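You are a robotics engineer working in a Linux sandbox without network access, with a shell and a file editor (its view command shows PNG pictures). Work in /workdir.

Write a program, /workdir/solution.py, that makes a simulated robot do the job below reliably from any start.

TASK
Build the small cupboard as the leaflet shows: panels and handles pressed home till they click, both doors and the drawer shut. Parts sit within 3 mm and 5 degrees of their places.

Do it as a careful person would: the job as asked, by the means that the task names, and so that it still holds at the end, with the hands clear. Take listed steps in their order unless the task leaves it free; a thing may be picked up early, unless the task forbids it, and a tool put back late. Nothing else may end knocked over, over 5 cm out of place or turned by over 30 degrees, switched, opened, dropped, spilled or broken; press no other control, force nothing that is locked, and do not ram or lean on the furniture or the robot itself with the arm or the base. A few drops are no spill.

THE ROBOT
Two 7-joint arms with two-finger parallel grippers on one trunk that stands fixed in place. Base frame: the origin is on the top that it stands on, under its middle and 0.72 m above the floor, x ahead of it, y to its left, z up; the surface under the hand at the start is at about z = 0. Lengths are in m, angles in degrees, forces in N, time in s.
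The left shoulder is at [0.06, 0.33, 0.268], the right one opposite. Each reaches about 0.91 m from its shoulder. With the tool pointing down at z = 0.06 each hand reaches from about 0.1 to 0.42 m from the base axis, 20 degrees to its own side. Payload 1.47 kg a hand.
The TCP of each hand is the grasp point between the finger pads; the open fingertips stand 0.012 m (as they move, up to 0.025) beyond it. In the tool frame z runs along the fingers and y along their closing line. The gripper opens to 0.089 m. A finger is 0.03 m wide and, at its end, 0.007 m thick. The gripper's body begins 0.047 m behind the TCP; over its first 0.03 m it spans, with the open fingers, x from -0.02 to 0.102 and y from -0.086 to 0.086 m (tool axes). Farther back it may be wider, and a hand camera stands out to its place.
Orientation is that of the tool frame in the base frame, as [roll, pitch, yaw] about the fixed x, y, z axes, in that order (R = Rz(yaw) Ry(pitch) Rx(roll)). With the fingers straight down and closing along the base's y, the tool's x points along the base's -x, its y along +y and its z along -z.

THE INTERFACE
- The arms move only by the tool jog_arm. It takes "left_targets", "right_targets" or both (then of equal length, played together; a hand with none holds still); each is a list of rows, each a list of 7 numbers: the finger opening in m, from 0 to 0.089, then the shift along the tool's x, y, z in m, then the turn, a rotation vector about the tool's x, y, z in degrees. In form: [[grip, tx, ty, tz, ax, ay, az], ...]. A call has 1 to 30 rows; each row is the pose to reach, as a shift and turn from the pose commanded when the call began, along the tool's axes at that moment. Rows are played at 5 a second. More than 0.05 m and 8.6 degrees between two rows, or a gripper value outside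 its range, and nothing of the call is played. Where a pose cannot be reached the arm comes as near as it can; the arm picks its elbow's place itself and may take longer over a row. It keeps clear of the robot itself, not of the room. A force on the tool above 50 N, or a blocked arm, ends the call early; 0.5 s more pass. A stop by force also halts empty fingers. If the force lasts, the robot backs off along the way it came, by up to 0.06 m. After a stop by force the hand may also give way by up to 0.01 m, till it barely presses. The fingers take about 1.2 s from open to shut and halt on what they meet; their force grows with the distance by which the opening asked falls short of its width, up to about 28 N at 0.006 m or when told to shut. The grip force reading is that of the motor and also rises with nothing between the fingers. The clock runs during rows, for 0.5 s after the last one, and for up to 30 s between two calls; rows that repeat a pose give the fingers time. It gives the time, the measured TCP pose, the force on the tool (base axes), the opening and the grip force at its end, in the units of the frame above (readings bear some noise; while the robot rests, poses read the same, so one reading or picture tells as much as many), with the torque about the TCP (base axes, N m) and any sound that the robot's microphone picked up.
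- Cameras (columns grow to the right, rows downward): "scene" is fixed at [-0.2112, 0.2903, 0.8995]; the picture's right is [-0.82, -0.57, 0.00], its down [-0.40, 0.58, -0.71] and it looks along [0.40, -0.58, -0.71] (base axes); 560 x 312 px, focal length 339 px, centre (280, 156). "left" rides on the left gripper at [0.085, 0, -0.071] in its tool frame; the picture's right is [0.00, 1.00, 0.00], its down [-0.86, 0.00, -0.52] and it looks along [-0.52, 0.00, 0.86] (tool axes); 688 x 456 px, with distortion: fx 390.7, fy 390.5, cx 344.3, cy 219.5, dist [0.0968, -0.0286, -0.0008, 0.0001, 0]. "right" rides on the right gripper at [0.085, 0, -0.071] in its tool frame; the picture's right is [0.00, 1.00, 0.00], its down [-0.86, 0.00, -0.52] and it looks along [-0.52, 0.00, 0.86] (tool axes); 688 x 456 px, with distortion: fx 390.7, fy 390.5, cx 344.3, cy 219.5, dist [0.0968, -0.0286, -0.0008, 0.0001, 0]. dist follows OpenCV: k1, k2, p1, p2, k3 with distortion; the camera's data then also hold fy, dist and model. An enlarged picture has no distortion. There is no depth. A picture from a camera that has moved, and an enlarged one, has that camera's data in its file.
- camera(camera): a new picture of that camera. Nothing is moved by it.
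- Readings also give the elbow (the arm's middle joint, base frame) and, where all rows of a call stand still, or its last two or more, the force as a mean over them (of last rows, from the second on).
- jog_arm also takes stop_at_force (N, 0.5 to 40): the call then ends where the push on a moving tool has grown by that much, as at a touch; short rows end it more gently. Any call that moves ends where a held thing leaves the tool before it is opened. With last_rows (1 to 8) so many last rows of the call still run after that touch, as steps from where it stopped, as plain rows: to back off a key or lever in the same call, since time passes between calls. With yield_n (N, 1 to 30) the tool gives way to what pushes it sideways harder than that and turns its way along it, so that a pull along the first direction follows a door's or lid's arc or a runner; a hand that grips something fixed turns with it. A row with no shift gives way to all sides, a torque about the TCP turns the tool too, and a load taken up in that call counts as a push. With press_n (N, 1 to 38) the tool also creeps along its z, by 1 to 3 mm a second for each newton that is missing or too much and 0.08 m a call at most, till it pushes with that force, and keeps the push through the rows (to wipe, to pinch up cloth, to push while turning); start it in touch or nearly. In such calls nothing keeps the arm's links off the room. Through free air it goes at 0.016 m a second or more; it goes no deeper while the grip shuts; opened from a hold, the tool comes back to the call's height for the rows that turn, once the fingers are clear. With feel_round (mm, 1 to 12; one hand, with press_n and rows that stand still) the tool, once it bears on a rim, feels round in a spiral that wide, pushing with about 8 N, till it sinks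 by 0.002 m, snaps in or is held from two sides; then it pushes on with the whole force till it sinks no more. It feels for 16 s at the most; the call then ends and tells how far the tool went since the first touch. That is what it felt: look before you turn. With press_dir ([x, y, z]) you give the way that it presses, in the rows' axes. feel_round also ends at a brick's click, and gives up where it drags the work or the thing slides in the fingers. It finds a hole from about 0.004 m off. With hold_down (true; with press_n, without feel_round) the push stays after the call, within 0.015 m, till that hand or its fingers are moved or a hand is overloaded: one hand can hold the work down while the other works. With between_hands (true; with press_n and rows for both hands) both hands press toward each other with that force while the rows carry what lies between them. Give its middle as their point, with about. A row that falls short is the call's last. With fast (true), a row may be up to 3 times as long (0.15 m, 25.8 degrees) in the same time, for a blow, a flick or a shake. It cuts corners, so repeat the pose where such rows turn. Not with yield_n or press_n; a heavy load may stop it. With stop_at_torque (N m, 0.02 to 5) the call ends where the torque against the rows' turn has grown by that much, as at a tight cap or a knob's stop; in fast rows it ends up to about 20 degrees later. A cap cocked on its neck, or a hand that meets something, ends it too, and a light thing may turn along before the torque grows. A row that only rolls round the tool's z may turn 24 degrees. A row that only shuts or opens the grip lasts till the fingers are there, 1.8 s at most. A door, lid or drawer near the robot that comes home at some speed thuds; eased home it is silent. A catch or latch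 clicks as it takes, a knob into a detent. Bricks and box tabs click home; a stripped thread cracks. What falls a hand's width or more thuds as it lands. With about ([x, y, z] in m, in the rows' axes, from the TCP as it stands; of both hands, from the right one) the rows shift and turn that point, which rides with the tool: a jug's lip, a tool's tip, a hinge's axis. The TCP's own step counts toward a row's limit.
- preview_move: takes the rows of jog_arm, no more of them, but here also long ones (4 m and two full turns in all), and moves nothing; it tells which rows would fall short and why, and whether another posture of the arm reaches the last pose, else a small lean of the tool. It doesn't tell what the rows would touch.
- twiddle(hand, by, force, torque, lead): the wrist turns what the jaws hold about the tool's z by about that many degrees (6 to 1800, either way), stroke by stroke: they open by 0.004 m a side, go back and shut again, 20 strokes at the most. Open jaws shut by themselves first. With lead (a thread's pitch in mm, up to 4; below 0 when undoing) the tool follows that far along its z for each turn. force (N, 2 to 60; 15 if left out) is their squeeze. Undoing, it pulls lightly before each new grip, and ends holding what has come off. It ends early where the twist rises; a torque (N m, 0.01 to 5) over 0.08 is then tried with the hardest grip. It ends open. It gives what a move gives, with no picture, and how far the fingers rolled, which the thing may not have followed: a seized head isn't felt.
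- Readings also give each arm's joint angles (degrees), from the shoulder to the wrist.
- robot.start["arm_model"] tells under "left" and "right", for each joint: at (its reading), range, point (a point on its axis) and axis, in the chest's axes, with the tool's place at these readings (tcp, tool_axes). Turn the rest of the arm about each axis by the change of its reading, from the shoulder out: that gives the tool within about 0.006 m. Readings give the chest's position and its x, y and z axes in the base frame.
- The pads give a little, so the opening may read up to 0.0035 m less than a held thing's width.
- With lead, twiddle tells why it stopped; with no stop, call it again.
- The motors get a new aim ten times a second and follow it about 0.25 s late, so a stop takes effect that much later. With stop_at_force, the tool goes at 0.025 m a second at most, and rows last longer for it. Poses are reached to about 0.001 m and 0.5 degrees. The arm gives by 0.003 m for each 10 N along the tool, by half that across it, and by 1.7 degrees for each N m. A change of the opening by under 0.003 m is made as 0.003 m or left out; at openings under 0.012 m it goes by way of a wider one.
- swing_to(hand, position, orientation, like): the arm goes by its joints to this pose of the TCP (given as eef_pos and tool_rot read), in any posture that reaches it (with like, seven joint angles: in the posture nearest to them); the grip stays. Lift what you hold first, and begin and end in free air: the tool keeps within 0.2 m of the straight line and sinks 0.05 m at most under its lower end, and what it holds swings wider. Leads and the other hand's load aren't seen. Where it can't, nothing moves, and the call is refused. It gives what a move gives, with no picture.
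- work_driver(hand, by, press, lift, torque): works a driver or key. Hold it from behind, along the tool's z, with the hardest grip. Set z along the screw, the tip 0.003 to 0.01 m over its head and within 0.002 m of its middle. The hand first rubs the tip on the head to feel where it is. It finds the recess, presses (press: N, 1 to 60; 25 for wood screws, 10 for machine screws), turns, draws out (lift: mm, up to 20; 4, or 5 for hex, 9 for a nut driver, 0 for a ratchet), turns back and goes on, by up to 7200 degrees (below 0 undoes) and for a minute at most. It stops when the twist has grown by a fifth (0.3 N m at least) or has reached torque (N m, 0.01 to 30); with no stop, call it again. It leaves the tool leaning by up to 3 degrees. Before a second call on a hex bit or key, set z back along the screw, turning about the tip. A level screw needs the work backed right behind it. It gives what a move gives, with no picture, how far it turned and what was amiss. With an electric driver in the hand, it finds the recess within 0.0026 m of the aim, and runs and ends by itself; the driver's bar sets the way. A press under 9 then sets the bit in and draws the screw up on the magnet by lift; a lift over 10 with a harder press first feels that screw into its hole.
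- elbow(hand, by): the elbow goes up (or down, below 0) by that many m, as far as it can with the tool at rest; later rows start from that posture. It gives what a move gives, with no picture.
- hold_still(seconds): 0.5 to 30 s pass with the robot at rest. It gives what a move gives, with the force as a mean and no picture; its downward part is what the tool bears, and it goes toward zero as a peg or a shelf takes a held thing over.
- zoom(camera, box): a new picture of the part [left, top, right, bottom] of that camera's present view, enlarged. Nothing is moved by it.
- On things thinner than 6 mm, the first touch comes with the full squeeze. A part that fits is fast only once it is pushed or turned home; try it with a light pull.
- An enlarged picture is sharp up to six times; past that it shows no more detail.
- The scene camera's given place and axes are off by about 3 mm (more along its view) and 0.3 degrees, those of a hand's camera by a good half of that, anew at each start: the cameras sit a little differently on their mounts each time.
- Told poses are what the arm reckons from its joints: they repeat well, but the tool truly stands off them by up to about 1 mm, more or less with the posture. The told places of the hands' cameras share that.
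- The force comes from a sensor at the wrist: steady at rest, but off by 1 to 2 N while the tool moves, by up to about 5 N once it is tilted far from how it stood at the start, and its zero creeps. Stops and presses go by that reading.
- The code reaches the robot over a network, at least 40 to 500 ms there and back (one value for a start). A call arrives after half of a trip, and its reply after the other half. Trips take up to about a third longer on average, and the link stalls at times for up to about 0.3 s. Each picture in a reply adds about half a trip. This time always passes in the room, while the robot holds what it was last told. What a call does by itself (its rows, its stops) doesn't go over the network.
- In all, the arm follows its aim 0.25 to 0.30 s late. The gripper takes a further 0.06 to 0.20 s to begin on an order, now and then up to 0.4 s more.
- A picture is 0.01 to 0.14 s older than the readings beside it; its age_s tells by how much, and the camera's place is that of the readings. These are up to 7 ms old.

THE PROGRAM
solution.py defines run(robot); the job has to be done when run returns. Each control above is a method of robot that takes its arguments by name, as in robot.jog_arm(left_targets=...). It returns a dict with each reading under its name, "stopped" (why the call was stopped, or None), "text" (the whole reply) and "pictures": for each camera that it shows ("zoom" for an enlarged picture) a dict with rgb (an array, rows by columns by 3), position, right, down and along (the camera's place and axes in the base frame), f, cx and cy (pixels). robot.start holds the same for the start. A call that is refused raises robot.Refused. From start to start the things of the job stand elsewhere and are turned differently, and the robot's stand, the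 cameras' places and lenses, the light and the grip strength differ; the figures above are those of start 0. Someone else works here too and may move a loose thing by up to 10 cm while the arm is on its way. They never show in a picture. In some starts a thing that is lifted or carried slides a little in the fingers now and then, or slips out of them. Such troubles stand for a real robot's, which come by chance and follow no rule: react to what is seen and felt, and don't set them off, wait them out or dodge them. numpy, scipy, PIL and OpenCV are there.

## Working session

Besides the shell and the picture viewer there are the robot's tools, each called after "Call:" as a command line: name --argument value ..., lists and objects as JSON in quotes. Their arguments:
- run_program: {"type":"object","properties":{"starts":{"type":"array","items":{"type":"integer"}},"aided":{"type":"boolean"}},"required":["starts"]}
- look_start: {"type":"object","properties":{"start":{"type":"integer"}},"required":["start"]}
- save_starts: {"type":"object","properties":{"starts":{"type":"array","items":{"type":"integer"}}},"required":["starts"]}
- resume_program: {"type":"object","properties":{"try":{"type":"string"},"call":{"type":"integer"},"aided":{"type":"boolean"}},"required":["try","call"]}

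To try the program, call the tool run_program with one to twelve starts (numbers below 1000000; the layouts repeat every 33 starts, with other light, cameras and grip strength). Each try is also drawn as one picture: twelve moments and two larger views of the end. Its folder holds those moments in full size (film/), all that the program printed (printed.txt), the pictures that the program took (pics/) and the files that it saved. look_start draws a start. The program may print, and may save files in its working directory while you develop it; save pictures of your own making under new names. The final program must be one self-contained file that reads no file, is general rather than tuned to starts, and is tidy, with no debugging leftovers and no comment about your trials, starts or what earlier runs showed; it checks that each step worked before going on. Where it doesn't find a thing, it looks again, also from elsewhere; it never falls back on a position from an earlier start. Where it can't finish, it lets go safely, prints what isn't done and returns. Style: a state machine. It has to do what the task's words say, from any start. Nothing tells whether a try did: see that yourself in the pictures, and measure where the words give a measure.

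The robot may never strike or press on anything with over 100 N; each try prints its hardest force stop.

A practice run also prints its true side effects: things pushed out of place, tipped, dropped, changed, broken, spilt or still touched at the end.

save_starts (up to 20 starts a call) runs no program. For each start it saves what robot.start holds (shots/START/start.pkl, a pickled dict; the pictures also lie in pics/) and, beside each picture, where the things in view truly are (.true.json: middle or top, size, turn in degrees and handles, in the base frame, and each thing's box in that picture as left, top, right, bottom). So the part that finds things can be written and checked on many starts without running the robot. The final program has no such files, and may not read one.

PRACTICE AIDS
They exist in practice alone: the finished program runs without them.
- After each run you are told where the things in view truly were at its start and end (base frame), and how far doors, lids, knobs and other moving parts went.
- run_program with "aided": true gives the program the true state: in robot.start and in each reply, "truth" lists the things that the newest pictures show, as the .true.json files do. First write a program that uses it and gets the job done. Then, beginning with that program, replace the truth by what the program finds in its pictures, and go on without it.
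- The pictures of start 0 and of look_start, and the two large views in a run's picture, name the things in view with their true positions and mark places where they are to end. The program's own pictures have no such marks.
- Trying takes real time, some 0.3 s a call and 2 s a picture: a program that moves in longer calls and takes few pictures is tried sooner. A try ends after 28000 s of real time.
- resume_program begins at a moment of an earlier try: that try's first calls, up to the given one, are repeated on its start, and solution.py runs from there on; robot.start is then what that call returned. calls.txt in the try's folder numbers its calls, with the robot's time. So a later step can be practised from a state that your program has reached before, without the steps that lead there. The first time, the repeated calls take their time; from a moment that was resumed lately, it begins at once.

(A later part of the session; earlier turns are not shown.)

```bash
cd /workdir && cat src/01_head.py src/02_shapes.py src/03_arm.py
```

```text
"""Builds the small cupboard in the order of its leaflet, with two arms and their hand cameras."""
from collections import Counter
from contextlib import suppress
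from dataclasses import dataclass, field, replace
from functools import cache
from itertools import product

import cv2
import numpy as np
from scipy.ndimage import uniform_filter1d
from scipy.optimize import least_squares
from scipy.spatial import ConvexHull
from scipy.spatial.transform import Rotation

MM = 1e-3
UP = np.array([0.0, 0.0, 1.0])


class Trouble(Exception):
    """A step did not work out."""
    weight = 1


class Impasse(Trouble):
    """A trouble that another try is unlikely to mend."""
    weight = 4


class Refusal(Trouble):
    """The robot does not make a move."""


# ---------------------------------------------------------------- frames (4 x 4 matrices)

def frame(position=(0, 0, 0), rotation=None):
    T = np.eye(4)
    T[:3, 3] = position
    if rotation is not None:
        T[:3, :3] = rotation
    return T


def shift(x=0.0, y=0.0, z=0.0):
    return frame((x, y, z))


def mm(x=0.0, y=0.0, z=0.0):
    return shift(x * MM, y * MM, z * MM)


def turn(axis, degrees):
    """A turn about one axis; an array of angles gives an array of frames."""
    angle = np.radians(degrees)
    i, j = {"x": (1, 2), "y": (2, 0), "z": (0, 1)}[axis]
    T = np.zeros(np.shape(angle) + (4, 4)) + np.eye(4)
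    T[..., i, i] = T[..., j, j] = np.cos(angle)
    T[..., j, i] = np.sin(angle)
    T[..., i, j] = -T[..., j, i]
    return T


def flat(x, y, yaw, z=0.0):
    return shift(x, y, z) @ turn("z", yaw)


def twist(v):
    """The frame of a shift and a rotation vector."""
    return frame(v[:3], cv2.Rodrigues(np.array(v[3:6], float))[0])


def inverse(T):
    return frame(-T[:3, :3].T @ T[:3, 3], T[:3, :3].T)


def apply(T, points):
    return np.asarray(points, float) @ T[:3, :3].T + T[:3, 3]


def rotation_vector(T):
    return Rotation.from_matrix(T[:3, :3]).as_rotvec()


def yaw_of(T):
    return np.degrees(np.arctan2(T[1, 0], T[0, 0]))


def tilt_of(T):
    return np.degrees(np.arccos(np.clip(T[2, 2], -1, 1)))


def euler_angles(T):
    """Roll, pitch and yaw in degrees."""
    rest = turn("z", -yaw_of(T)) @ T
    return [*np.degrees(np.arctan2([-rest[1, 2], -rest[2, 0]], [rest[1, 1], rest[0, 0]])).tolist(), float(yaw_of(T))]


def gap(A, B):
    """Distance (m) and angle (degrees) between two frames."""
    cosine = (np.trace(A[:3, :3].T @ B[:3, :3]) - 1) / 2
    return np.linalg.norm(A[:3, 3] - B[:3, 3]), np.degrees(np.arccos(np.clip(cosine, -1, 1)))


def line(A, B, step=0.03):
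    """Evenly spaced frames that lead from A to B, without A."""
    distance, angle = gap(A, B)
    count = int(max(1, np.ceil(distance / step), np.ceil(angle / 6)))
    spin = rotation_vector(inverse(A) @ B)
    return [frame(A[:3, 3] + share * (B[:3, 3] - A[:3, 3]), A[:3, :3] @ cv2.Rodrigues(share * spin)[0])
            for share in np.arange(1, count + 1) / count]


def wrap(degrees):
    return (degrees + 180) % 360 - 180


def unit(v):
    return v / np.maximum(np.linalg.norm(v, axis=-1, keepdims=True), 1e-12)


# ---------------------------------------------------------------- shapes (given in mm)

COLOURS = ("teal", "yellow", "pink", "grey", "paper", "dark")


@dataclass
class Piece:
    """A box or flat rectangular hole between two corners, or a round rod between two ends."""
    form: str
    colour: str
    ends: np.ndarray
    radius: float

    def moved(self, T):
        """The piece in another frame, whose axes have to be parallel to its own."""
        ends = apply(T, self.ends)
        return replace(self, ends=ends if self.form == "rod" else np.sort(ends, 0))

    def solid(self):
        """Middle, three axes, three half sizes, a rounding and the colour's number, as one row."""
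        a, b = self.ends
        if self.form == "rod":
            form = np.r_[axes_along(b - a).ravel(), max(np.linalg.norm(b - a) / 2 - self.radius, 0), 0, 0, self.radius]
        else:
            form = np.r_[np.eye(3).ravel(), (b - a) / 2, 0]
        return np.r_[(a + b) / 2, form, COLOURS.index(self.colour)]

    def spokes(self, count):
        """Directions all around a rod."""
        _, u, v = axes_along(self.ends[1] - self.ends[0])
        angles = np.arange(count)[:, None] * 2 * np.pi / count
        return np.cos(angles) * u + np.sin(angles) * v

    def corners(self):
        """Points whose hull is about the piece."""
        if self.form == "rod":
            return (self.ends[:, None] + self.radius * self.spokes(12)).reshape(-1, 3)
        return corners_of(self.ends)

    def skin(self, pitch):
        """Points all over the faces, each with its normal and the area that it stands for."""
        a, b = self.ends
        if self.form == "rod":
            points = between(a, b, pitch)
            for point, spoke in product(points, self.spokes(6)):
                yield point + self.radius * spoke, spoke, self.radius * np.linalg.norm(b - a) / len(points)
            return
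        lines = [between(p, q, pitch) for p, q in zip(a, b)]
        cell = (b - a) / [len(line) for line in lines]
        for k, side in product(range(3), (0, 1)) if self.form == "box" else [(2, 1)]:
            for point in product(*lines[:k], [self.ends[side, k]], *lines[k + 1:]):
                yield point, np.eye(3)[k] * (2 * side - 1), cell[k - 1] * cell[k - 2]

    def edges(self, pitch):
        """Points along the edges, each with its tangent, the normals of the faces that meet there, its
        rounding and its form."""
        if self.form == "rod":
            axis = unit(self.ends[1] - self.ends[0])
            for end, side in zip(self.ends, (-1, 1)):
                for point in between(*self.ends, pitch):
                    yield point, axis * side, UP, UP, self.radius, "rod"
                for spoke in self.spokes(int(2 * np.pi * self.radius / pitch)):
                    yield end + self.radius * spoke, np.cross(axis, spoke), axis * side, spoke, 0.0, "box"
        elif self.form == "hole":
            ring = corners_of(self.ends)[[6, 2, 0, 4]]
            for a, b in zip(ring, np.roll(ring, -1, 0)):
                for point in between(a, b, pitch * 0.6):
                    yield point, unit(a - b), UP, UP, 0.0, "hole"
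        else:
            inner, axes = self.ends + [[self.radius], [-self.radius]], np.eye(3)
            for k, i, j in product(range(3), (0, 1), (0, 1)):
                u, v = (k + 1) % 3, (k + 2) % 3
                a, b = inner.copy()
                a[u] = b[u] = inner[i, u]
                a[v] = b[v] = inner[j, v]
                for point in between(a, b, pitch):
                    yield point, axes[k], axes[u] * (2 * i - 1), axes[v] * (2 * j - 1), self.radius, "box"


def between(a, b, pitch):
    """The middles of the equal stretches from a to b."""
    return np.linspace(a, b, 2 * max(1, round(np.linalg.norm(b - a) / pitch)) + 1)[1::2]


def axes_along(direction):
    return np.linalg.svd([direction])[2]


def box(x, y, z, colour="teal", bevel=0.8):
    """A box by its three ranges; a single number stands for a range around zero."""
    ranges = [sorted(r) if np.ndim(r) else (-r, r) for r in (x, y, z)]
    return Piece("box", colour, np.array(ranges, float).T * MM, bevel * MM)


def rod(a, b, radius, colour="teal"):
    return Piece("rod", colour, np.array([a, b], float) * MM, radius * MM)


def hole(x, y, z, half_x, half_y, colour="dark"):
    return Piece("hole", colour, np.array([[x - half_x, y - half_y, z], [x + half_x, y + half_y, z]]) * MM, 0.0)


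def corners_of(bounds):
    return np.array([[bounds[i, 0], bounds[j, 1], bounds[k, 2]] for i, j, k in product((0, 1), repeat=3)])


def solids_of(*pieces):
    return np.array([p.solid() for p in pieces if p.form != "hole"])


class Shape:
    """A rigid set of pieces, with points on their edges and faces for matching it to pictures."""

    def __init__(self, *pieces, pitch=4.0):
        self.pieces = pieces
        self.solids = solids_of(*pieces)
        rows = [(*edge, p.colour) for p in pieces for edge in p.edges(pitch * MM)]
        (self.point, self.tangent, self.face_a, self.face_b,
         self.radius, self.form, self.colour) = map(np.array, zip(*rows))
        skin = [np.array(column) for column in zip(*[(*s, p.colour) for p in pieces for s in p.skin(2 * pitch * MM)])]
        outside = distances(skin[0] + 0.2 * MM * skin[1], self.solids).min(1) > 0
        self.skin, self.normal, self.area, self.skin_colour = (column[outside] for column in skin)
        self.extent = np.vstack([p.corners() for p in pieces])
        self.bounds = np.array([self.extent.min(0), self.extent.max(0)])
        self.corners = corners_of(self.bounds)
        self.middle = self.bounds.mean(0)


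# ---------------------------------------------------------------- distances between solids

def moved(solids, T):
    """The solids carried by a frame, or by each frame of an array."""
    T = np.reshape(T, (-1, 1, 4, 4))
    R = np.swapaxes(T[..., :3, :3], -1, -2)
    result = np.zeros((len(T), 1, 1)) + solids
    result[..., :3] = (solids[:, None, :3] @ R)[..., 0, :] + T[..., :3, 3]
    result[..., 3:12] = (solids[:, 3:12].reshape(-1, 3, 3) @ R).reshape(len(T), -1, 9)
    return result.reshape(-1, 17)


def grown(solids, margin):
    return solids + np.reshape(margin, (-1, 1)) * np.eye(17)[15]


def lowest(solids):
    return np.min(solids[:, 2] - np.sum(np.abs(solids[:, 5:12:3]) * solids[:, 12:15], 1) - solids[:, 15])


def distances(points, solids):
    """How far each point is from each solid."""
    local = np.einsum("sij,psj->psi", solids[:, 3:12].reshape(-1, 3, 3), points[:, None] - solids[:, :3])
    return np.linalg.norm(np.maximum(np.abs(local) - solids[:, 12:15], 0), axis=2) - solids[:, 15]


def clearance(a, b, enough=0.04):
    """The smallest gap between two sets of solids, below zero where they overlap."""
    reach_a, reach_b = (np.linalg.norm(s[:, 12:15], axis=1) + s[:, 15] for s in (a, b))
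    i, j = np.nonzero(np.linalg.norm(a[:, None, :3] - b[:, :3], axis=2) < reach_a[:, None] + reach_b + enough)
    if not len(i):
        return enough
    a, b = a[i], b[j]
    A, B = a[:, 3:12].reshape(-1, 3, 3), b[:, 3:12].reshape(-1, 3, 3)

    def closest(s, axes, p):
        local = np.einsum("kij,kj->ki", axes, p - s[:, :3])
        return s[:, :3] + np.einsum("kij,ki->kj", axes, np.clip(local, -s[:, 12:15], s[:, 12:15]))

    on_b = closest(b, B, closest(a, A, closest(b, B, a[:, :3])))
    crossed = np.cross(A[:, :, None], B[:, None]).reshape(-1, 9, 3)
    ways = unit(np.concatenate([A, B, crossed, (on_b - closest(a, A, on_b))[:, None]], 1) + 1e-9)
    gaps = np.abs(ways @ (b - a)[:, :3, None])
    for s, axes in ((a, A), (b, B)):
        gaps -= np.abs(ways @ np.swapaxes(axes, 1, 2)) @ s[:, 12:15, None] + s[:, 15, None, None]
    return min(enough, gaps.max(1).min())


# ---------------------------------------------------------------- the arms

LINKS = np.array([[0, 0, 0], [0, 0, 0], [0, 0, 293], [52.5, 0, 0], [-77.5, 0, 342.5], [0, 0, 0], [-76, 0, 97]]) * MM
FLANGE = shift(z=149.8 * MM) @ turn("z", 180)
DOWN = turn("y", 180)
CAMERA = shift(0.085, 0, -0.071) @ turn("y", -31.15) @ turn("z", 90)
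WIDE = 0.089
SELF_GAP = 0.021
PALM = solids_of(box(23, 52, (-85, -45)), box(37, 53, (-180, -85)), box((-57, -33), 20, (-118, -82)),
                 box((78, 114), 14, (-100, -62)), box((37, 80), 6, (-128, -92)))
JOINT_GIVE = np.array([3.0, 1.1, 1.3, 0.95, 1.3, 2.3, 2.0]) * 1e-3
TOOL_GIVE = np.array([0.12, 0.12, 0.25]) * MM


def link_solids(s):
    """The solids of the first six links, each in its own frame; the two arms mirror each other."""
    return [solids_of(rod((0, 0, -330), (0, 0, 50), 50), rod((0, -128 * s, 0), (0, 50 * s, 0), 50)),
            solids_of(rod((0, -80 * s, -52), (0, -62 * s, 190), 52), rod((0, 0, 90), (0, 0, 300), 47)),
            solids_of(rod((52.5, -85 * s, 0), (52.5, 112 * s, 0), 50)),
            solids_of(rod((10, 65 * s, -40), (-95, 25 * s, 140), 45), rod((-77.5, 0, 50), (-77.5, 0, 250), 45)),
            solids_of(rod((0, -45 * s, 0), (0, 90 * s, 0), 45), rod((0, 20 * s, -170), (0, 75 * s, -20), 30)),
            solids_of(rod((42, 0, -5), (-118, 0, 15), 42), rod((-76, 0, -42), (-76, 0, 112), 42))]


def fingertips(opening):
    """How far the fingertips stand beyond the TCP."""
    return np.interp(opening, [0, 0.02, 0.035, 0.06, WIDE], [24.3, 25.3, 24.6, 20.9, 12.0]) * MM


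def finger_pieces(opening):
    """The two fingers' plates and ribs, and then their links."""
    half, tip = opening / 2 / MM, fingertips(opening) / MM
    parts = ((16, 0, 7, 42, 0), (8.5, 0, 14, 42, 8), (13, 3, 26, 70, 42), (6, 20, min(52, 87 - half), 95, 54))
    return [box(x, (s * (half + inner), s * (half + outer)), (tip - back, tip - front))
            for x, inner, outer, back, front in parts for s in (-1, 1)]


def finger_solids(opening):
    return solids_of(*finger_pieces(opening))


def hand_solids(opening):
    return np.vstack([finger_solids(opening), PALM])


HAND_SIZE = len(hand_solids(0))


@dataclass
class Lens:
    """What is learnt about a hand camera: its error on its mount and its colour balance."""
    mount: np.ndarray = field(default_factory=lambda: np.zeros(6))
    balance: np.ndarray = None
    calibrated: bool = False


class Arm:
    """One arm: its geometry, its latest readings and its plain moves."""

    def __init__(self, robot, side):
        self.robot, self.side = robot, side
        model = robot.start["arm_model"][side]
        self.limits = np.array(model["range"]).T + [[7], [-7]]
        self.shoulder = np.add(robot.start["chest position"], model["point"][0])
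        self.signs = np.where(np.arange(7) % 2, 1, np.sign(model["axis"][0][2]))
        self.solids = link_solids(np.sign(self.shoulder[1]))
        self.lens = Lens()
        self.load = None
        self.presenting = False
        self.heard = ""
        self._read(robot.start)
        self.aim = self.pose
        self.opening = min(self.width, WIDE)

    # ---- geometry

    def frames(self, joints):
        """The frames of the seven links and of the tool."""
        angles = np.moveaxis(np.asarray(joints) * self.signs, -1, 0)
        result = [frame(self.shoulder)]
        for k, (link, angle) in enumerate(zip(LINKS, angles)):
            result.append(result[-1] @ frame(link) @ turn("zy"[k % 2], angle))
        return result[1:] + [result[-1] @ FLANGE]

    def _posture(self, pose, roll, swivel):
        """Joint angles for given angles of the last and the third joint, and how far the forearm
        then is from standing square to the wrist's axis."""
        wrist = pose @ inverse(FLANGE) @ turn("z", -roll) @ frame(-LINKS[6])
        x, y, z = np.moveaxis(wrist[..., :3, 3] - self.shoulder, -1, 0)
        upper, fore = complex(*(LINKS[2] + LINKS[3])[::-2]), complex(*LINKS[4][::-2])
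        with np.errstate(invalid="ignore"):
            bend = np.arccos((x * x + y * y + z * z - abs(upper) ** 2 - abs(fore) ** 2) / (2 * abs(upper * fore)))
            elbow = np.where(bend > 0.25, bend, np.nan) + np.angle(upper / fore)
            span = upper + fore * np.exp(1j * elbow)
            aside, ahead = span.imag * np.sin(np.radians(swivel)), span.imag * np.cos(np.radians(swivel))
            out = np.sqrt(x * x + y * y - aside * aside)
        angles = [np.degrees(np.arctan2(y, x) - np.arctan2(aside, out)),
                  wrap(np.degrees(np.arctan2(out, z) - np.arctan2(ahead, span.real))), swivel, np.degrees(elbow)]
        forearm = turn("z", angles[0]) @ turn("y", angles[1]) @ turn("z", swivel) @ turn("y", angles[3])
        rest = np.swapaxes(forearm[..., :3, :3], -1, -2) @ wrist[..., :3, :3]
        angles += [np.degrees(np.arctan2(-rest[..., 0, 1], rest[..., 1, 1])),
                   np.degrees(np.arctan2(-rest[..., 2, 0], rest[..., 2, 2])), roll]
        return np.stack(np.broadcast_arrays(*angles), -1) * self.signs, rest[..., 2, 1]

    def postures(self, pose):
        """Joint angles that reach a pose, the most relaxed first."""
        rolls, swivels = np.arange(-170.0, 171, 5), np.arange(-90.0, 91, 15)
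        miss = self._posture(pose, rolls[:, None], swivels)[1]
        i, j = np.nonzero(miss[:-1] * miss[1:] <= 0)
        share = miss[i, j] / (miss[i, j] - miss[i + 1, j] + 1e-12)
        joints, miss = self._posture(pose, rolls[i] + 5 * share, swivels[j])
        joints = joints[np.all((joints > self.limits[0]) & (joints < self.limits[1]), 1) & (np.abs(miss) < 0.02)]
        return joints[np.argsort(strain(joints))]

    def links(self, joints, first=0):
        """The solids of the links from the given one on."""
        frames = self.frames(joints)
        return np.vstack([moved(self.solids[k], frames[k]) for k in range(first, 6)])

    def fits(self, joints, hand, obstacles, caution=1.0):
        """Whether in all these postures the links are clear of the obstacles, and the arm of itself."""
        frames = self.frames(joints)
        hand = np.vstack([hand[:HAND_SIZE], grown(hand[HAND_SIZE:], (3 * MM - SELF_GAP) * caution)])
        for k in (0, 1, 3):
            back = np.linalg.inv(frames[k])
            ends = [moved(hand, back @ frames[7])] + [moved(self.solids[j], back @ frames[j]) for j in range(k + 4, 6)]
            if clearance(np.vstack(ends), self.solids[k], 0.05) < SELF_GAP * caution:
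                return False
        return clearance(self.links(joints, 1), obstacles, 0.03) > 0.01 * caution

    def hand(self):
        """The solids of the hand and its load, in the tool's frame."""
        if self.load is None:
            return hand_solids(self.opening)
        return np.vstack([hand_solids(self.width), moved(self.load.thing.kind.shape.solids, self.load.seat)])

    def holds(self, thing):
        return self.load is not None and self.load.thing is thing

    def holding(self, pose):
        """The tool's pose that brings the load to this one."""
        return pose @ inverse(self.load.seat)

    def height(self, pose):
        """How far the load stands above this pose."""
        return (self.pose @ self.load.seat - pose)[2, 3]

    def give(self, force):
        """How far the TCP yields to a force on it."""
        frames = self.frames(self.joints)
        axes = np.array([T[:3, 2 - k % 2] for k, T in enumerate(frames[:7])])
        levers = np.cross(axes, frames[7][:3, 3] - np.array([T[:3, 3] for T in frames[:7]]))
        tool = self.pose[:3, :3]
        return levers.T @ (JOINT_GIVE * (levers @ force)) + tool @ (TOOL_GIVE * (tool.T @ force))

    # ---- moves

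    def _read(self, reply):
        def get(name):
            return np.array(reply[f"{self.side}_{name}"], float)

        self.pose = frame(get("eef_pos"), Rotation.from_euler("xyz", get("tool_rot"), degrees=True).as_matrix())
        self.joints, self.width = get("joint angles"), float(get("width"))
        self.force = get("mean force" if f"{self.side}_mean force" in reply else "ft_force")
        self.torque, self.stopped = get("torque"), reply.get("stopped")
        self.heard += str(reply.get("heard") or "")
        if self.load:
            self.load.thing.pose = self.pose @ self.load.seat

    def _call(self, control, **arguments):
        before = self.pose
        try:
            self._read(getattr(self.robot, control)(**arguments))
        except self.robot.Refused as refusal:
            raise Refusal(f"the {self.side} arm cannot move as asked ({refusal})") from None
        if self.stopped:
            self.aim = self.pose
        if self.load is not None and self.width < self.load.grasp.width - 5 * MM:
            thing, self.load = self.load.thing, None
            thing.pose, thing.lost = shift(*(before + self.pose)[:2, 3] / 2), True
            raise Trouble(f"the {thing.kind.name} slipped out of the fingers")

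    def swing(self, joints, pose=None):
        """Turns all joints evenly to these angles: in stages, and by rows where a swing is refused."""
        stages = int(np.max(np.abs(joints - self.joints) / [70, 50, 70, 70, 70, 70, 400])) + 1
        for stage in np.linspace(self.joints, joints, stages + 1)[1:]:
            goal = pose if pose is not None and np.allclose(stage, joints) else self.frames(stage)[7]
            try:
                self._call("swing_to", hand=self.side, position=goal[:3, 3].tolist(), orientation=euler_angles(goal),
                           like=stage.tolist())
            except Refusal:
                self.trace([*self.frames(np.linspace(self.joints, stage, 8)[1:-1])[7], goal])
            if self.stopped:
                raise Trouble(f"the {self.side} arm was stopped on its way ({self.stopped})")
            self.aim = goal
        if np.abs(self.joints - joints).max() > 35:
            raise Trouble(f"the {self.side} arm does not take the planned posture")

    def jog(self, poses, **options):
        """Plays the poses as rows, and tells whether all of them were played."""
        for start in range(0, len(poses), 30):
            part = poses[start:start + 30]
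            steps = [inverse(self.aim) @ pose for pose in part]
            rows = [[self.opening, *T[:3, 3].tolist(), *np.degrees(rotation_vector(T)).tolist()] for T in steps]
            self._call("jog_arm", **{f"{self.side}_targets": rows}, **options)
            if self.stopped:
                return False
            self.aim = part[-1]
        return True

    def trace(self, poses, step=0.03):
        """Moves in straight lines from pose to pose."""
        if not self.jog([T for a, b in zip([self.aim, *poses], poses) for T in line(a, b, step)] + [poses[-1]]):
            raise Trouble(f"the {self.side} arm was stopped on its way ({self.stopped})")
        if gap(self.pose, self.aim)[0] > 0.012 + MM * np.linalg.norm(self.force):
            self.aim = self.pose
            raise Trouble(f"the {self.side} arm falls short of its goal")

    def slide(self, goal, step=0.03):
        self.trace([goal], step)

    def feel(self, goal, force=3.0, step=2 * MM):
        """Moves slowly towards the goal, and tells whether the hand met something on its way."""
        return not self.jog(line(self.aim, goal, step) + [goal], stop_at_force=force)

    def nudge(self, goal, step=1.5 * MM, force=1.2):
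        """The same for things that slide under a light push: the force is read at rest after each step."""
        way, rest = unit((goal - self.aim)[:3, 3]), self.force
        for pose in line(self.aim, goal, step):
            self.slide(pose)
            if (rest - self.force) @ way > force:
                return True
        return False

    def settle(self, goal, step=0.03):
        """Moves to the goal and makes up for most of what the arm falls short of it."""
        self.slide(goal, step)
        if gap(self.pose, goal)[0] > 0.5 * MM:
            self.slide(frame(0.6 * (goal - self.pose)[:3, 3]) @ self.aim)

    def grip(self, opening):
        if abs(opening - self.opening) > 0.5 * MM:
            self.opening = float(opening)
            self.jog([self.aim] * 2)

    def picture(self, points=None, margin=20):
        """An undistorted picture of the part of the camera's view that holds these points."""
        area = np.array([[0.0, 0.0], [688.0, 456.0]])
        if points is not None:
            local = apply(inverse(self.pose @ CAMERA), points)
            slopes = np.clip(local[:, :2] / np.maximum(local[:, 2:], 0.01), -1.2, 1.2)
            square = np.sum(slopes * slopes, 1, keepdims=True)
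            pixels = [344, 220] + 391 * slopes * (1 + 0.097 * square - 0.029 * square * square)
            area = np.clip([pixels.min(0) - margin, pixels.max(0) + margin], area[0] + [[0], [60]],
                           area[1] - [[60], [0]])
        return self.robot.zoom(camera=self.side, box=area.ravel().tolist())["pictures"]["zoom"]


def strain(joints):
    """How far postures are from a relaxed one."""
    _, _, swivel, elbow, forearm, _, roll = np.moveaxis(np.abs(joints), -1, 0)
    return (swivel + 0.5 * forearm + 0.1 * roll + 3 * np.maximum(0, forearm - 90)
            + np.maximum(0, 55 - elbow) + np.maximum(0, elbow - 160)) / 100


def nearest(choices, joints, most):
    """The postures in which no joint is farther than `most` from the given angles, the nearest first."""
    apart = np.abs(choices - joints)
    return choices[[k for k in np.argsort(apart.sum(1)) if apart[k].max() < most]]
```

```bash
cd /workdir && cat src/04_parts.py src/06_world.py
```

```text
# ---------------------------------------------------------------- the parts

MAKESHIFT = 3       # grasps from this cost on serve only to pick up what lies badly


@dataclass(eq=False)
class Grasp:
    """Where the tool stands on a part, and the part's width between the fingers."""
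    tool: np.ndarray
    width: float
    opening: float
    cost: float


def grasps(point, down, closing, width, bite, tilts=(0,), cost=0.0, room=24):
    """Grasps at a point of a part (mm). The fingers come along `down`, tilted about their closing
    line and `room` wider than the part, and their tips pass the point by `bite`."""
    upright = frame(np.array(point) * MM, np.array([np.cross(closing, down), closing, down]).T)
    width *= MM
    result = []
    for flip, tilt in product((0, 180), tilts):
        slope = np.tan(np.radians(tilt))
        aside = np.clip(bite * (1 / slope - slope) / 2, -8, 8) if tilt else 0
        corner = shift(15.5 * MM * np.sign(tilt), 0, -fingertips(width))
        tool = upright @ turn("z", flip) @ shift(-aside * MM, 0, bite * MM) @ turn("y", tilt) @ corner
        result.append(Grasp(tool, width, min(width + room * MM, WIDE), cost + abs(tilt) / 25))
    return result


def tipping(closing, width, ways, limits):
    """Grasps in which the fingers stay within two limits (mm) along two ways, so that a small part can be
    taken as it lies on the one side and be put down on the other."""
    ways, result = np.array(ways), []
    for shares in ((1, 0.7), (0.7, 1)):
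        down = unit(shares @ ways)
        point = np.linalg.pinv(ways) @ (limits - 16 * np.abs(ways @ np.cross(closing, down)))
        result += grasps(point, down, closing, width, 0, cost=MAKESHIFT, room=16)
    return result


class Kind:
    """A kind of thing: its shape, its grasps, and the turns that leave it the same."""

    def __init__(self, name, shape, holds=(), twins=()):
        self.name, self.shape, self.twins = name, shape, [np.eye(4), *twins]
        self.grasps = [g for g in holds if clearance(moved(hand_solids(g.opening), g.tool), shape.solids) > 0]

    def rests(self, margin=0.15):
        """The ways in which it can lie on the table, with this margin against toppling."""
        solids = self.shape.solids
        centre = np.average(solids[:, :3], 0, np.prod(solids[:, 12:15] + solids[:, 15:16], 1))
        points, result = self.shape.extent, []
        for *normal, offset in ConvexHull(points).equations:
            rest = shift(z=-offset) @ frame(rotation=Rotation.align_vectors([-UP], [normal])[0].as_matrix())
            placed, middle = apply(rest, points), apply(rest, centre)
            sides = ConvexHull(placed[placed[:, 2] < 0.7 * MM, :2], qhull_options="QJ").equations
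            steady = -np.max(sides @ [*middle[:2], 1]) > margin * middle[2]
            if steady and all(rest[2, :3] @ (other @ twin)[2, :3] < 0.985 for other in result for twin in self.twins):
                result.append(rest)
        return result

    def laid(self, rest, point, yaw):
        """The pose in which it rests with its middle over a point."""
        return flat(*point[:2], yaw) @ frame(-apply(rest, self.shape.middle) * [1, 1, 0]) @ rest


X, Y, Z = np.eye(3)
BOTH = (-1, 1)
LEANS = (0, -25, 25, -45, 45)
HALF_TURN = [turn("z", 180)]


def slots(back, side):
    return ([hole(s * back, 52, 22, 8.3, 2.85) for s in BOTH]
            + [hole(s * 82, t * side, 22, 2.85, 8.3) for s in BOTH for t in BOTH])


def by_faces(half):
    """Grasps on a panel's faces, over its lower edge or the lower part of a side edge."""
    edges = (((0, 0, 0), Z), ((half, 0, 16), -X), ((-half, 0, 16), X))
    return [g for point, down in edges for g in grasps(point, down, Y, 10, 20, LEANS, cost=MAKESHIFT, room=16)]


def by_edges(thickness):
    """Grasps on a board's faces, over each of its edges."""
    return [g for s in BOTH for x, y, down in ((90, 0, -X), (55, 60, -Y), (-55, 60, -Y))
            for g in grasps((x * s, y * s, thickness / 2), down * s, Z, thickness, 20, LEANS[:3], cost=MAKESHIFT, room=16)]


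def panel(name, half, height, tabs):
    shape = Shape(box(half, 5, (0, height)), box(15, 2.5, (height - 1, height + 8)),
                  *[box((s * tabs - 8, s * tabs + 8), 2.5, (-8, 1)) for s in BOTH])
    holds = grasps((0, 0, height), -Z, Y, 10, 34, LEANS[:3])
    holds += [g for s in BOTH for g in grasps((28 * s, 0, height), -Z, Y, 10, 30, LEANS, cost=0.8, room=16)]
    for s in BOTH:
        holds += grasps((0, 0, height + 17.5), s * Y, X, 30, 3.5, cost=MAKESHIFT, room=14)
        holds += [g for t in BOTH for g in grasps((tabs * t, 0, -17.5), s * Y, X, 16, 3.5, cost=MAKESHIFT, room=14)]
    return Kind(name, shape, holds + by_faces(half), HALF_TURN)


def door(name, s):
    """A door whose hinge is towards s times x."""
    shape = Shape(box((-42 * s, 37 * s), 5, (0, 93.4)), box((-42 * s, -35.7 * s), 5, (92, 99.4)),
                  box((1.2 * s, 37 * s), 5, (92, 99.4)), rod((37 * s, 0, 0.5), (37 * s, 0, 99.4), 5),
                  rod((37 * s, 0, -7), (37 * s, 0, 106.5), 2.85),
                  box((-36.5 * s, 30.7 * s), (-5.3, -4), (7.3, 76.8), "pink", 0.2), pitch=3)
    holds = grasps((0, 0, 99.4), -Z, Y, 10, 36, LEANS[:3])
    holds += [g for t in BOTH for g in grasps((22 * t, 0, 99.4), -Z, Y, 10, 34, LEANS[3:], cost=0.8, room=16)]
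    for t in BOTH:
        holds += [g for z in (22, 72) for g in grasps((0, 0, z), t * Y, X, 84, 3.7, LEANS[:3], cost=MAKESHIFT)]
        holds += grasps((-38.85 * s, 0, 111), t * Y, X, 6.3, 3.5, cost=MAKESHIFT, room=14)
    return Kind(name, shape, holds + by_faces(42))


def yellow(*arguments):
    return box(*arguments, "yellow", 0.5)


PLINTH = Kind("plinth", Shape(box(90, 60, (0, 22)), box(16, (-47.5, -43.5), (21, 27)), *slots(56, 28),
                              *[hole(s * 80, -53, 22, 3.3, 3.3) for s in BOTH]),
              grasps((0, -45.5, 25), -Z, Y, 4, 2, LEANS[:3]))
SHELF = Kind("shelf", Shape(box(90, 60, (0, 22)), box(6, (-33, 40), (21, 30)), *slots(36, 17)),
             grasps((0, 0, 26), -Z, X, 12, 3, LEANS[:3]) + by_edges(22))
TOP = Kind("top", Shape(box(90, 60, (0, 14)), box(50, 11, (13, 24)), yellow(86, (-60.7, -59), (4, 10)),
                        *[rod((s * 40, 0, 20), (s * 40, 0, 32), 3.8) for s in BOTH]),
           grasps((0, 0, 19), -Z, Y, 22, 4, LEANS[:3]) + by_edges(14))
PLAIN_BOARD = Kind("board", Shape(box(90, 60, (0, 20))), (), HALF_TURN)
TALL_BACK = panel("tall back", 87, 100, 56)
TALL_SIDE = panel("tall side", 45.5, 100, 28)
LOW_BACK = panel("low back", 87, 55, 36)
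LOW_SIDE = panel("low side", 45.5, 55, 17)
LEFT_DOOR, RIGHT_DOOR = door("left door", -1), door("right door", 1)
CLIP = Kind("door handle",
            Shape(yellow(18, 8.1, (13, 18)), *[yellow(18, (5.4 * s, 8.1 * s), (0, 14)) for s in BOTH],
                  yellow(15, (-23, -19), (0, 5.3)), *[yellow((11 * s, 15 * s), (-22, -7), (0, 5.3)) for s in BOTH],
                  pitch=2),
            grasps((0, 0, 12), -Z, Y, 16.2, 5, LEANS)
            + [g for down in (-Z, Z, Y) for g in grasps((0, 0, 9), down, X, 36, 6, LEANS, cost=1)]
            + [g for s in BOTH for z, closing, width in ((22.5, Y, 16.2), (9, Z, 18))
               for g in grasps((0, 0, z), s * X, closing, width, 0, cost=MAKESHIFT, room=16)]
            + [g for s in BOTH for g in tipping(Y, 16.2, (-Z, s * X), (-6.5, 16.5))]
            + [g for s in BOTH for g in tipping(X, 36, (Y, s * Z), (6.8, 9 * s + 7.7))]
            + tipping(X, 36, (Z, (0, -0.65, 0.76)), (16.7, 17.5)))
HANDLE = Kind("carrying handle",
              Shape(rod((-31, 0, 34.2), (31, 0, 34.2), 5.9, "yellow"),
                    *[rod((40 * s, 0, 0), (40 * s, 0, 13.3), 8.9, "yellow") for s in BOTH],
                    *[rod((40 * s, 0, 6), (40 * s, 0, 27), 5.9, "yellow") for s in BOTH],
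                    *[rod((40 * s, 0, 27), (32 * s, 0, 34.5), 5.9, "yellow") for s in BOTH], pitch=2),
              grasps((0, 0, 34.2), -Z, Y, 12, 9, LEANS[:3])
              + [g for s in BOTH for _, down, closing in [turn("x", 7.2 * s)[:3, :3].T]
                 for g in grasps((0, 0, 34.2), s * down, closing, 12, 4.8, LEANS[:3], room=16)],
              HALF_TURN)
DRAWER = Kind("drawer",
              Shape(box(87, (0, 8), (0, 54.3)), box(76, (7, 104.5), (0, 12), bevel=2),
                    box(75, (102, 104.5), (0, 52)), *[box((73.5 * s, 76 * s), (7, 103.5), (0, 52)) for s in BOTH],
                    yellow(25.5, (-19.5, -14), (25, 30.5)),
                    *[yellow((20 * s, 25.5 * s), (-18, 1), (25, 30.5)) for s in BOTH]),
              grasps((0, 4, 43), -Z, Y, 8, 10.5, LEANS[:3], room=16)
              + [g for s in BOTH for g in grasps((74.75 * s, 70, 43), -Z, X, 2.5, 10.5, LEANS, MAKESHIFT, room=16)]
              + [g for down in (-Z, Z, Y) for g in grasps((0, -17, 28), down, X, 51, 6, LEANS, cost=MAKESHIFT)])
LEAFLET = Kind("leaflet", Shape(box(210, (0, 3), (0, 282), "paper"), pitch=12))
LEAFLET_REST = turn("x", -20)

POCKETS = [(TALL_BACK, 0, 110), (TALL_SIDE, -62, 55), (TALL_SIDE, 62, 55), (LEFT_DOOR, -62, 0),
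           (RIGHT_DOOR, 62, 0), (LOW_BACK, 0, -55), (LOW_SIDE, -62, -110), (LOW_SIDE, 62, -110)]
POCKETS = [(kind, mm(x, y, 16)) for kind, x, y in POCKETS]
RACKED = [kind for kind, _ in POCKETS]
DOORS = (LEFT_DOOR, RIGHT_DOOR)
INSERT = Kind("insert", Shape(box(122.8, 128.6, (0, 8), "grey"), *[
    piece.moved(shift(*pocket[:2, 3])) for kind, pocket in POCKETS for half in [kind.shape.bounds[1, 0] / MM]
    for piece in (box(half + 6.5, 12, (7, 26.4), "grey"), hole(0, 0, 26.4, half + 1.3, 6.4, "grey"))], pitch=8))


def pockets_for(kind):
    """All the frames in the insert in which a part can stand. The long pockets have a pad where a low
    side has its tabs."""
    length = kind.shape.bounds[1, 0] - MM if kind in RACKED else np.inf
    return [pocket @ twin for own, pocket in POCKETS for twin in (np.eye(4), *HALF_TURN)
            if length < own.shape.bounds[1, 0] and not (kind is LOW_SIDE and own in (TALL_BACK, LOW_BACK))]


def joined(members, pitch=4.0):
    """One shape of several (kind, frame) pairs."""
    return Shape(*[piece.moved(T) for kind, T in members for piece in kind.shape.pieces], pitch=pitch)


FULL_RACK = Kind("rack", joined([(INSERT, np.eye(4))] + POCKETS, pitch=6))


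# ---------------------------------------------------------------- the room, and moving about in it

MAST = solids_of(rod((0, 0, -50), (0, 0, 20), 45),
                 *[rod((-20 * k, 0, 100 * k), (-20 * k - 35, 0, 100 * k + 175), 28) for k in range(7)])
TABLE = solids_of(box(2000, 2000, (-500, 0)))
OPEN = 0.04


@dataclass(eq=False)
class Thing:
    """Something on the table. `pocket` is its frame in the insert while it stands there."""
    kind: Kind
    pose: np.ndarray
    pocket: np.ndarray = None
    lost: bool = False
    seen_by: Arm = None

    @property
    def solids(self):
        return moved(self.kind.shape.solids, self.pose)

    @property
    def corners(self):
        return apply(self.pose, self.kind.shape.corners)

    @property
    def middle(self):
        return apply(self.pose, self.kind.shape.middle)

    def surroundings(self, margin):
        return self.corners + margin * unit(self.corners - self.middle)


@dataclass
class Load:
    """A thing in the hand; `seat` is its frame in the tool's, `origin` where it was taken from."""
    thing: Thing
    grasp: Grasp
    seat: np.ndarray
    origin: np.ndarray


def looking(target, distance, azimuth, tilt=31.15):
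    """The tool's pose for a camera that looks at the target from the given side."""
    camera = frame(target) @ turn("z", azimuth) @ turn("y", tilt) @ shift(z=distance)
    return camera @ turn("x", 180) @ turn("z", 90) @ inverse(CAMERA)


def around(arm, azimuth, distance):
    """A point on the table, by its bearing and distance from an arm's base."""
    return apply(flat(*arm.shoulder[:2], azimuth), (distance, 0, 0))


class World:
    """The arms and the things around them. Plans and makes moves that touch nothing."""

    def __init__(self, robot):
        self.arms = self.left, self.right = Arm(robot, "left"), Arm(robot, "right")
        self.things = []
        self.fixed = TABLE
        self.floor = 0.27
        self.random = np.random.default_rng(0)
        self.parked = {}
        for arm, azimuth in zip(self.arms, (150, -150)):
            aside = frame(around(arm, azimuth, 0.38) + 0.3 * UP) @ turn("z", azimuth + 180) @ DOWN
            self.parked[arm] = arm.postures(aside)[0]

    def other(self, arm):
        return self.left if arm is self.right else self.right

    def standing(self, without=()):
        return [thing for thing in self.things if thing not in without and not any(a.holds(thing) for a in self.arms)]

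    def obstacles(self, arm, without=(), planning=False):
        """All that an arm has to avoid. For planning, the other arm counts as parked unless it presents its load."""
        other = self.other(arm)
        joints = self.parked[other] if planning and not other.presenting else other.joints
        hand = moved(other.hand(), other.frames(joints)[7])
        robot = grown(np.vstack([MAST, other.links(joints), hand[:HAND_SIZE]]), SELF_GAP)
        load = [] if any(map(other.holds, without)) else [hand[HAND_SIZE:]]
        return np.vstack([self.fixed, robot, *load, *[thing.solids for thing in self.standing(without)]])

    def view(self, arm, points=None):
        """A picture from where the hand is: of these points, or of all that its camera sees."""
        other = self.other(arm)
        fingers = np.vstack([moved(finger_solids(each.width), each.pose) for each in (arm, other)])
        bodies = np.vstack([MAST, arm.links(arm.joints)[:3], other.links(other.joints), moved(PALM, other.pose)])
        if points is not None:
            rays = np.linspace((arm.pose @ CAMERA)[:3, 3], (points[:, None] + points) / 2, 16).reshape(-1, 3)
            bodies = bodies[distances(rays, bodies).min(0) < 0.015]
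        return View(arm.picture(points), arm.lens, fingers, bodies)

    def follow(self, arm, poses, hand, obstacles, like=None, caution=1.0):
        """Joint angles that take the arm through these poses in one posture with its links clear, or None."""
        choices = cache(lambda k: arm.postures(poses[k]))
        for first in choices(0)[:12] if like is None else nearest(choices(0), like, 60)[:6]:
            chain = [first]
            while len(chain) < len(poses) and len(following := nearest(choices(len(chain)), chain[-1], 45)):
                chain.append(following[0])
            if len(chain) == len(poses) and arm.fits(np.array(chain), hand, obstacles, caution):
                return chain
        return None

    def way_out(self, arm, pose, joints, obstacles):
        """Poses that lead from a pose up, and away from a shoulder, till the hand is in the open; and the
        posture there."""
        hand, poses = arm.hand(), [pose]
        away = min([(pose[:3, 3] - each.shoulder) * [1, 1, 0] for each in self.arms], key=np.linalg.norm)
        for _ in range(14):
            solids = moved(hand, poses[-1])
            low, room = lowest(solids) < self.floor, clearance(solids, obstacles, OPEN + MM)
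            if not low and room > OPEN and arm.fits(joints, hand, obstacles, 2):
                break
            ways = (UP, unit(away)) if low or np.linalg.norm(away) > 0.25 else (unit(away), UP)
            for following in (frame(0.025 * way) @ poses[-1] for way in ways):
                if (clearance(moved(hand, following), obstacles) > min(room - MM, 3 * MM)
                        and (chain := self.follow(arm, [following], hand, obstacles, joints, 0.7))):
                    poses, joints = poses + [following], chain[0]
                    break
            else:
                break
        return poses, joints

    def route(self, arm, end, obstacles):
        """Postures through which the arm can swing to the given one. Except close to the two ends, the
        hand stays above all low things and well away from the others."""
        hand, start = arm.hand(), arm.joints
        ends = arm.frames(np.array([start, end]))[7]
        lows = [lowest(moved(hand, pose)) for pose in ends]
        caution = next((c for c in (1.6, 1.2, 0.8) if arm.fits(np.array([start, end]), hand, obstacles, c + 0.2)), 0.3)

        def free(a, b):
            joints = np.linspace(a, b, int(np.max(np.abs(b - a) / [3, 3, 3, 3, 5, 5, 10])) + 2)[1:]
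            tools = arm.frames(joints)[7]
            away = np.linalg.norm(tools[:, None, :3, 3] - ends[:, :3, 3], axis=2)
            solids = grown(moved(hand, tools), np.repeat(np.minimum(0.3 * away.min(1), 0.8 * OPEN), len(hand)))
            tools[:, 2, 3] -= np.minimum(self.floor, np.min(lows + 0.4 * away, 1)) - 0.015
            return (lowest(moved(hand, tools)) > 0 and clearance(solids, obstacles, MM) > 0
                    and arm.fits(joints, hand, obstacles, caution))

        trees = [[start]], [[end]]
        tips = [tree[0] for tree in trees]
        for attempt in range(300):
            if len(tips) == 2 and free(tips[0][-1], tips[1][-1]):
                stops, way = tips[0] + tips[1][::-1], [start]
                while len(stops) > 1:
                    stops = stops[next((k for k in range(len(stops) - 1, 1, -1) if free(stops[0], stops[k])), 1):]
                    way.append(stops[0])
                return way
            detour = self.random.normal([0, -1, 0, 0, 0, 0, 0], [1, 0.7, 0.7, 1, 1, 1, 1]) * min(8 + attempt, 45)
            if attempt < 120:       # these detours keep the tool's tilt
                detour[2], detour[4], detour[5] = 0, 0, -detour[1] - detour[3]
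            target = np.clip(start + self.random.uniform() * (end - start) + detour, *arm.limits)
            tips = []
            for tree in trees:
                branch = min(tree, key=lambda branch: np.abs(branch[-1] - target).sum())
                steps = (branch[-1] + share * (target - branch[-1]) for share in (1, 0.5, 0.2))
                if (step := next((step for step in steps if free(branch[-1], step)), None)) is not None:
                    tree.append(branch + [step])
                    tips.append(tree[-1])
        raise Trouble(f"the {arm.side} arm finds no free way")

    def travel(self, arm, goal, like=None, alone=True):
        """Takes the hand to the goal: straight if that is near and free, else up, over and down."""
        if alone and not self.other(arm).presenting:
            self.park(self.other(arm))
        obstacles, hand = self.obstacles(arm), arm.hand()
        distance, angle = gap(arm.aim, goal)
        if distance < 0.16 and angle < 35 and (like is None or np.abs(like - arm.joints).max() < 45):
            way = line(arm.aim, goal)
            if clearance(moved(hand, way), obstacles) > 0.004 and self.follow(arm, way, hand, obstacles, arm.joints):
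                return arm.slide(goal)
        if not (chain := (self.follow(arm, [goal], hand, obstacles, like)
                          or self.follow(arm, [goal], hand, obstacles, like, 0.5))):
            raise Trouble(f"the {arm.side} arm cannot get there")
        coming, end = self.way_out(arm, goal, chain[0], obstacles)
        if leaving := self.way_out(arm, arm.aim, arm.joints, obstacles)[0][1:]:
            arm.trace(leaving)
        for joints in self.route(arm, end, obstacles)[1:]:
            arm.swing(joints, coming[-1] if joints is end else None)
        return arm.trace(coming[-2::-1]) if len(coming) > 1 else None

    def spread(self, arm, opening):
        """Sets the empty fingers, after backing out of a spot that is too tight for that."""
        obstacles = self.obstacles(arm)
        if abs(opening - arm.opening) > MM and clearance(moved(hand_solids(opening), arm.aim), obstacles) < 0.012:
            arm.trace(self.way_out(arm, arm.aim, arm.joints, obstacles)[0])
        arm.grip(opening)

    def park(self, arm):
        """Puts an arm aside, if need be after the other one."""
        if np.abs(arm.joints - self.parked[arm]).max() > 20:
            for mover in (arm, self.other(arm), arm):
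                with suppress(Trouble):
                    self.travel(mover, mover.frames(self.parked[mover])[7], self.parked[mover], alone=False)
                    if mover is arm:
                        return
            raise Trouble(f"the {arm.side} arm cannot get out of the way")
```

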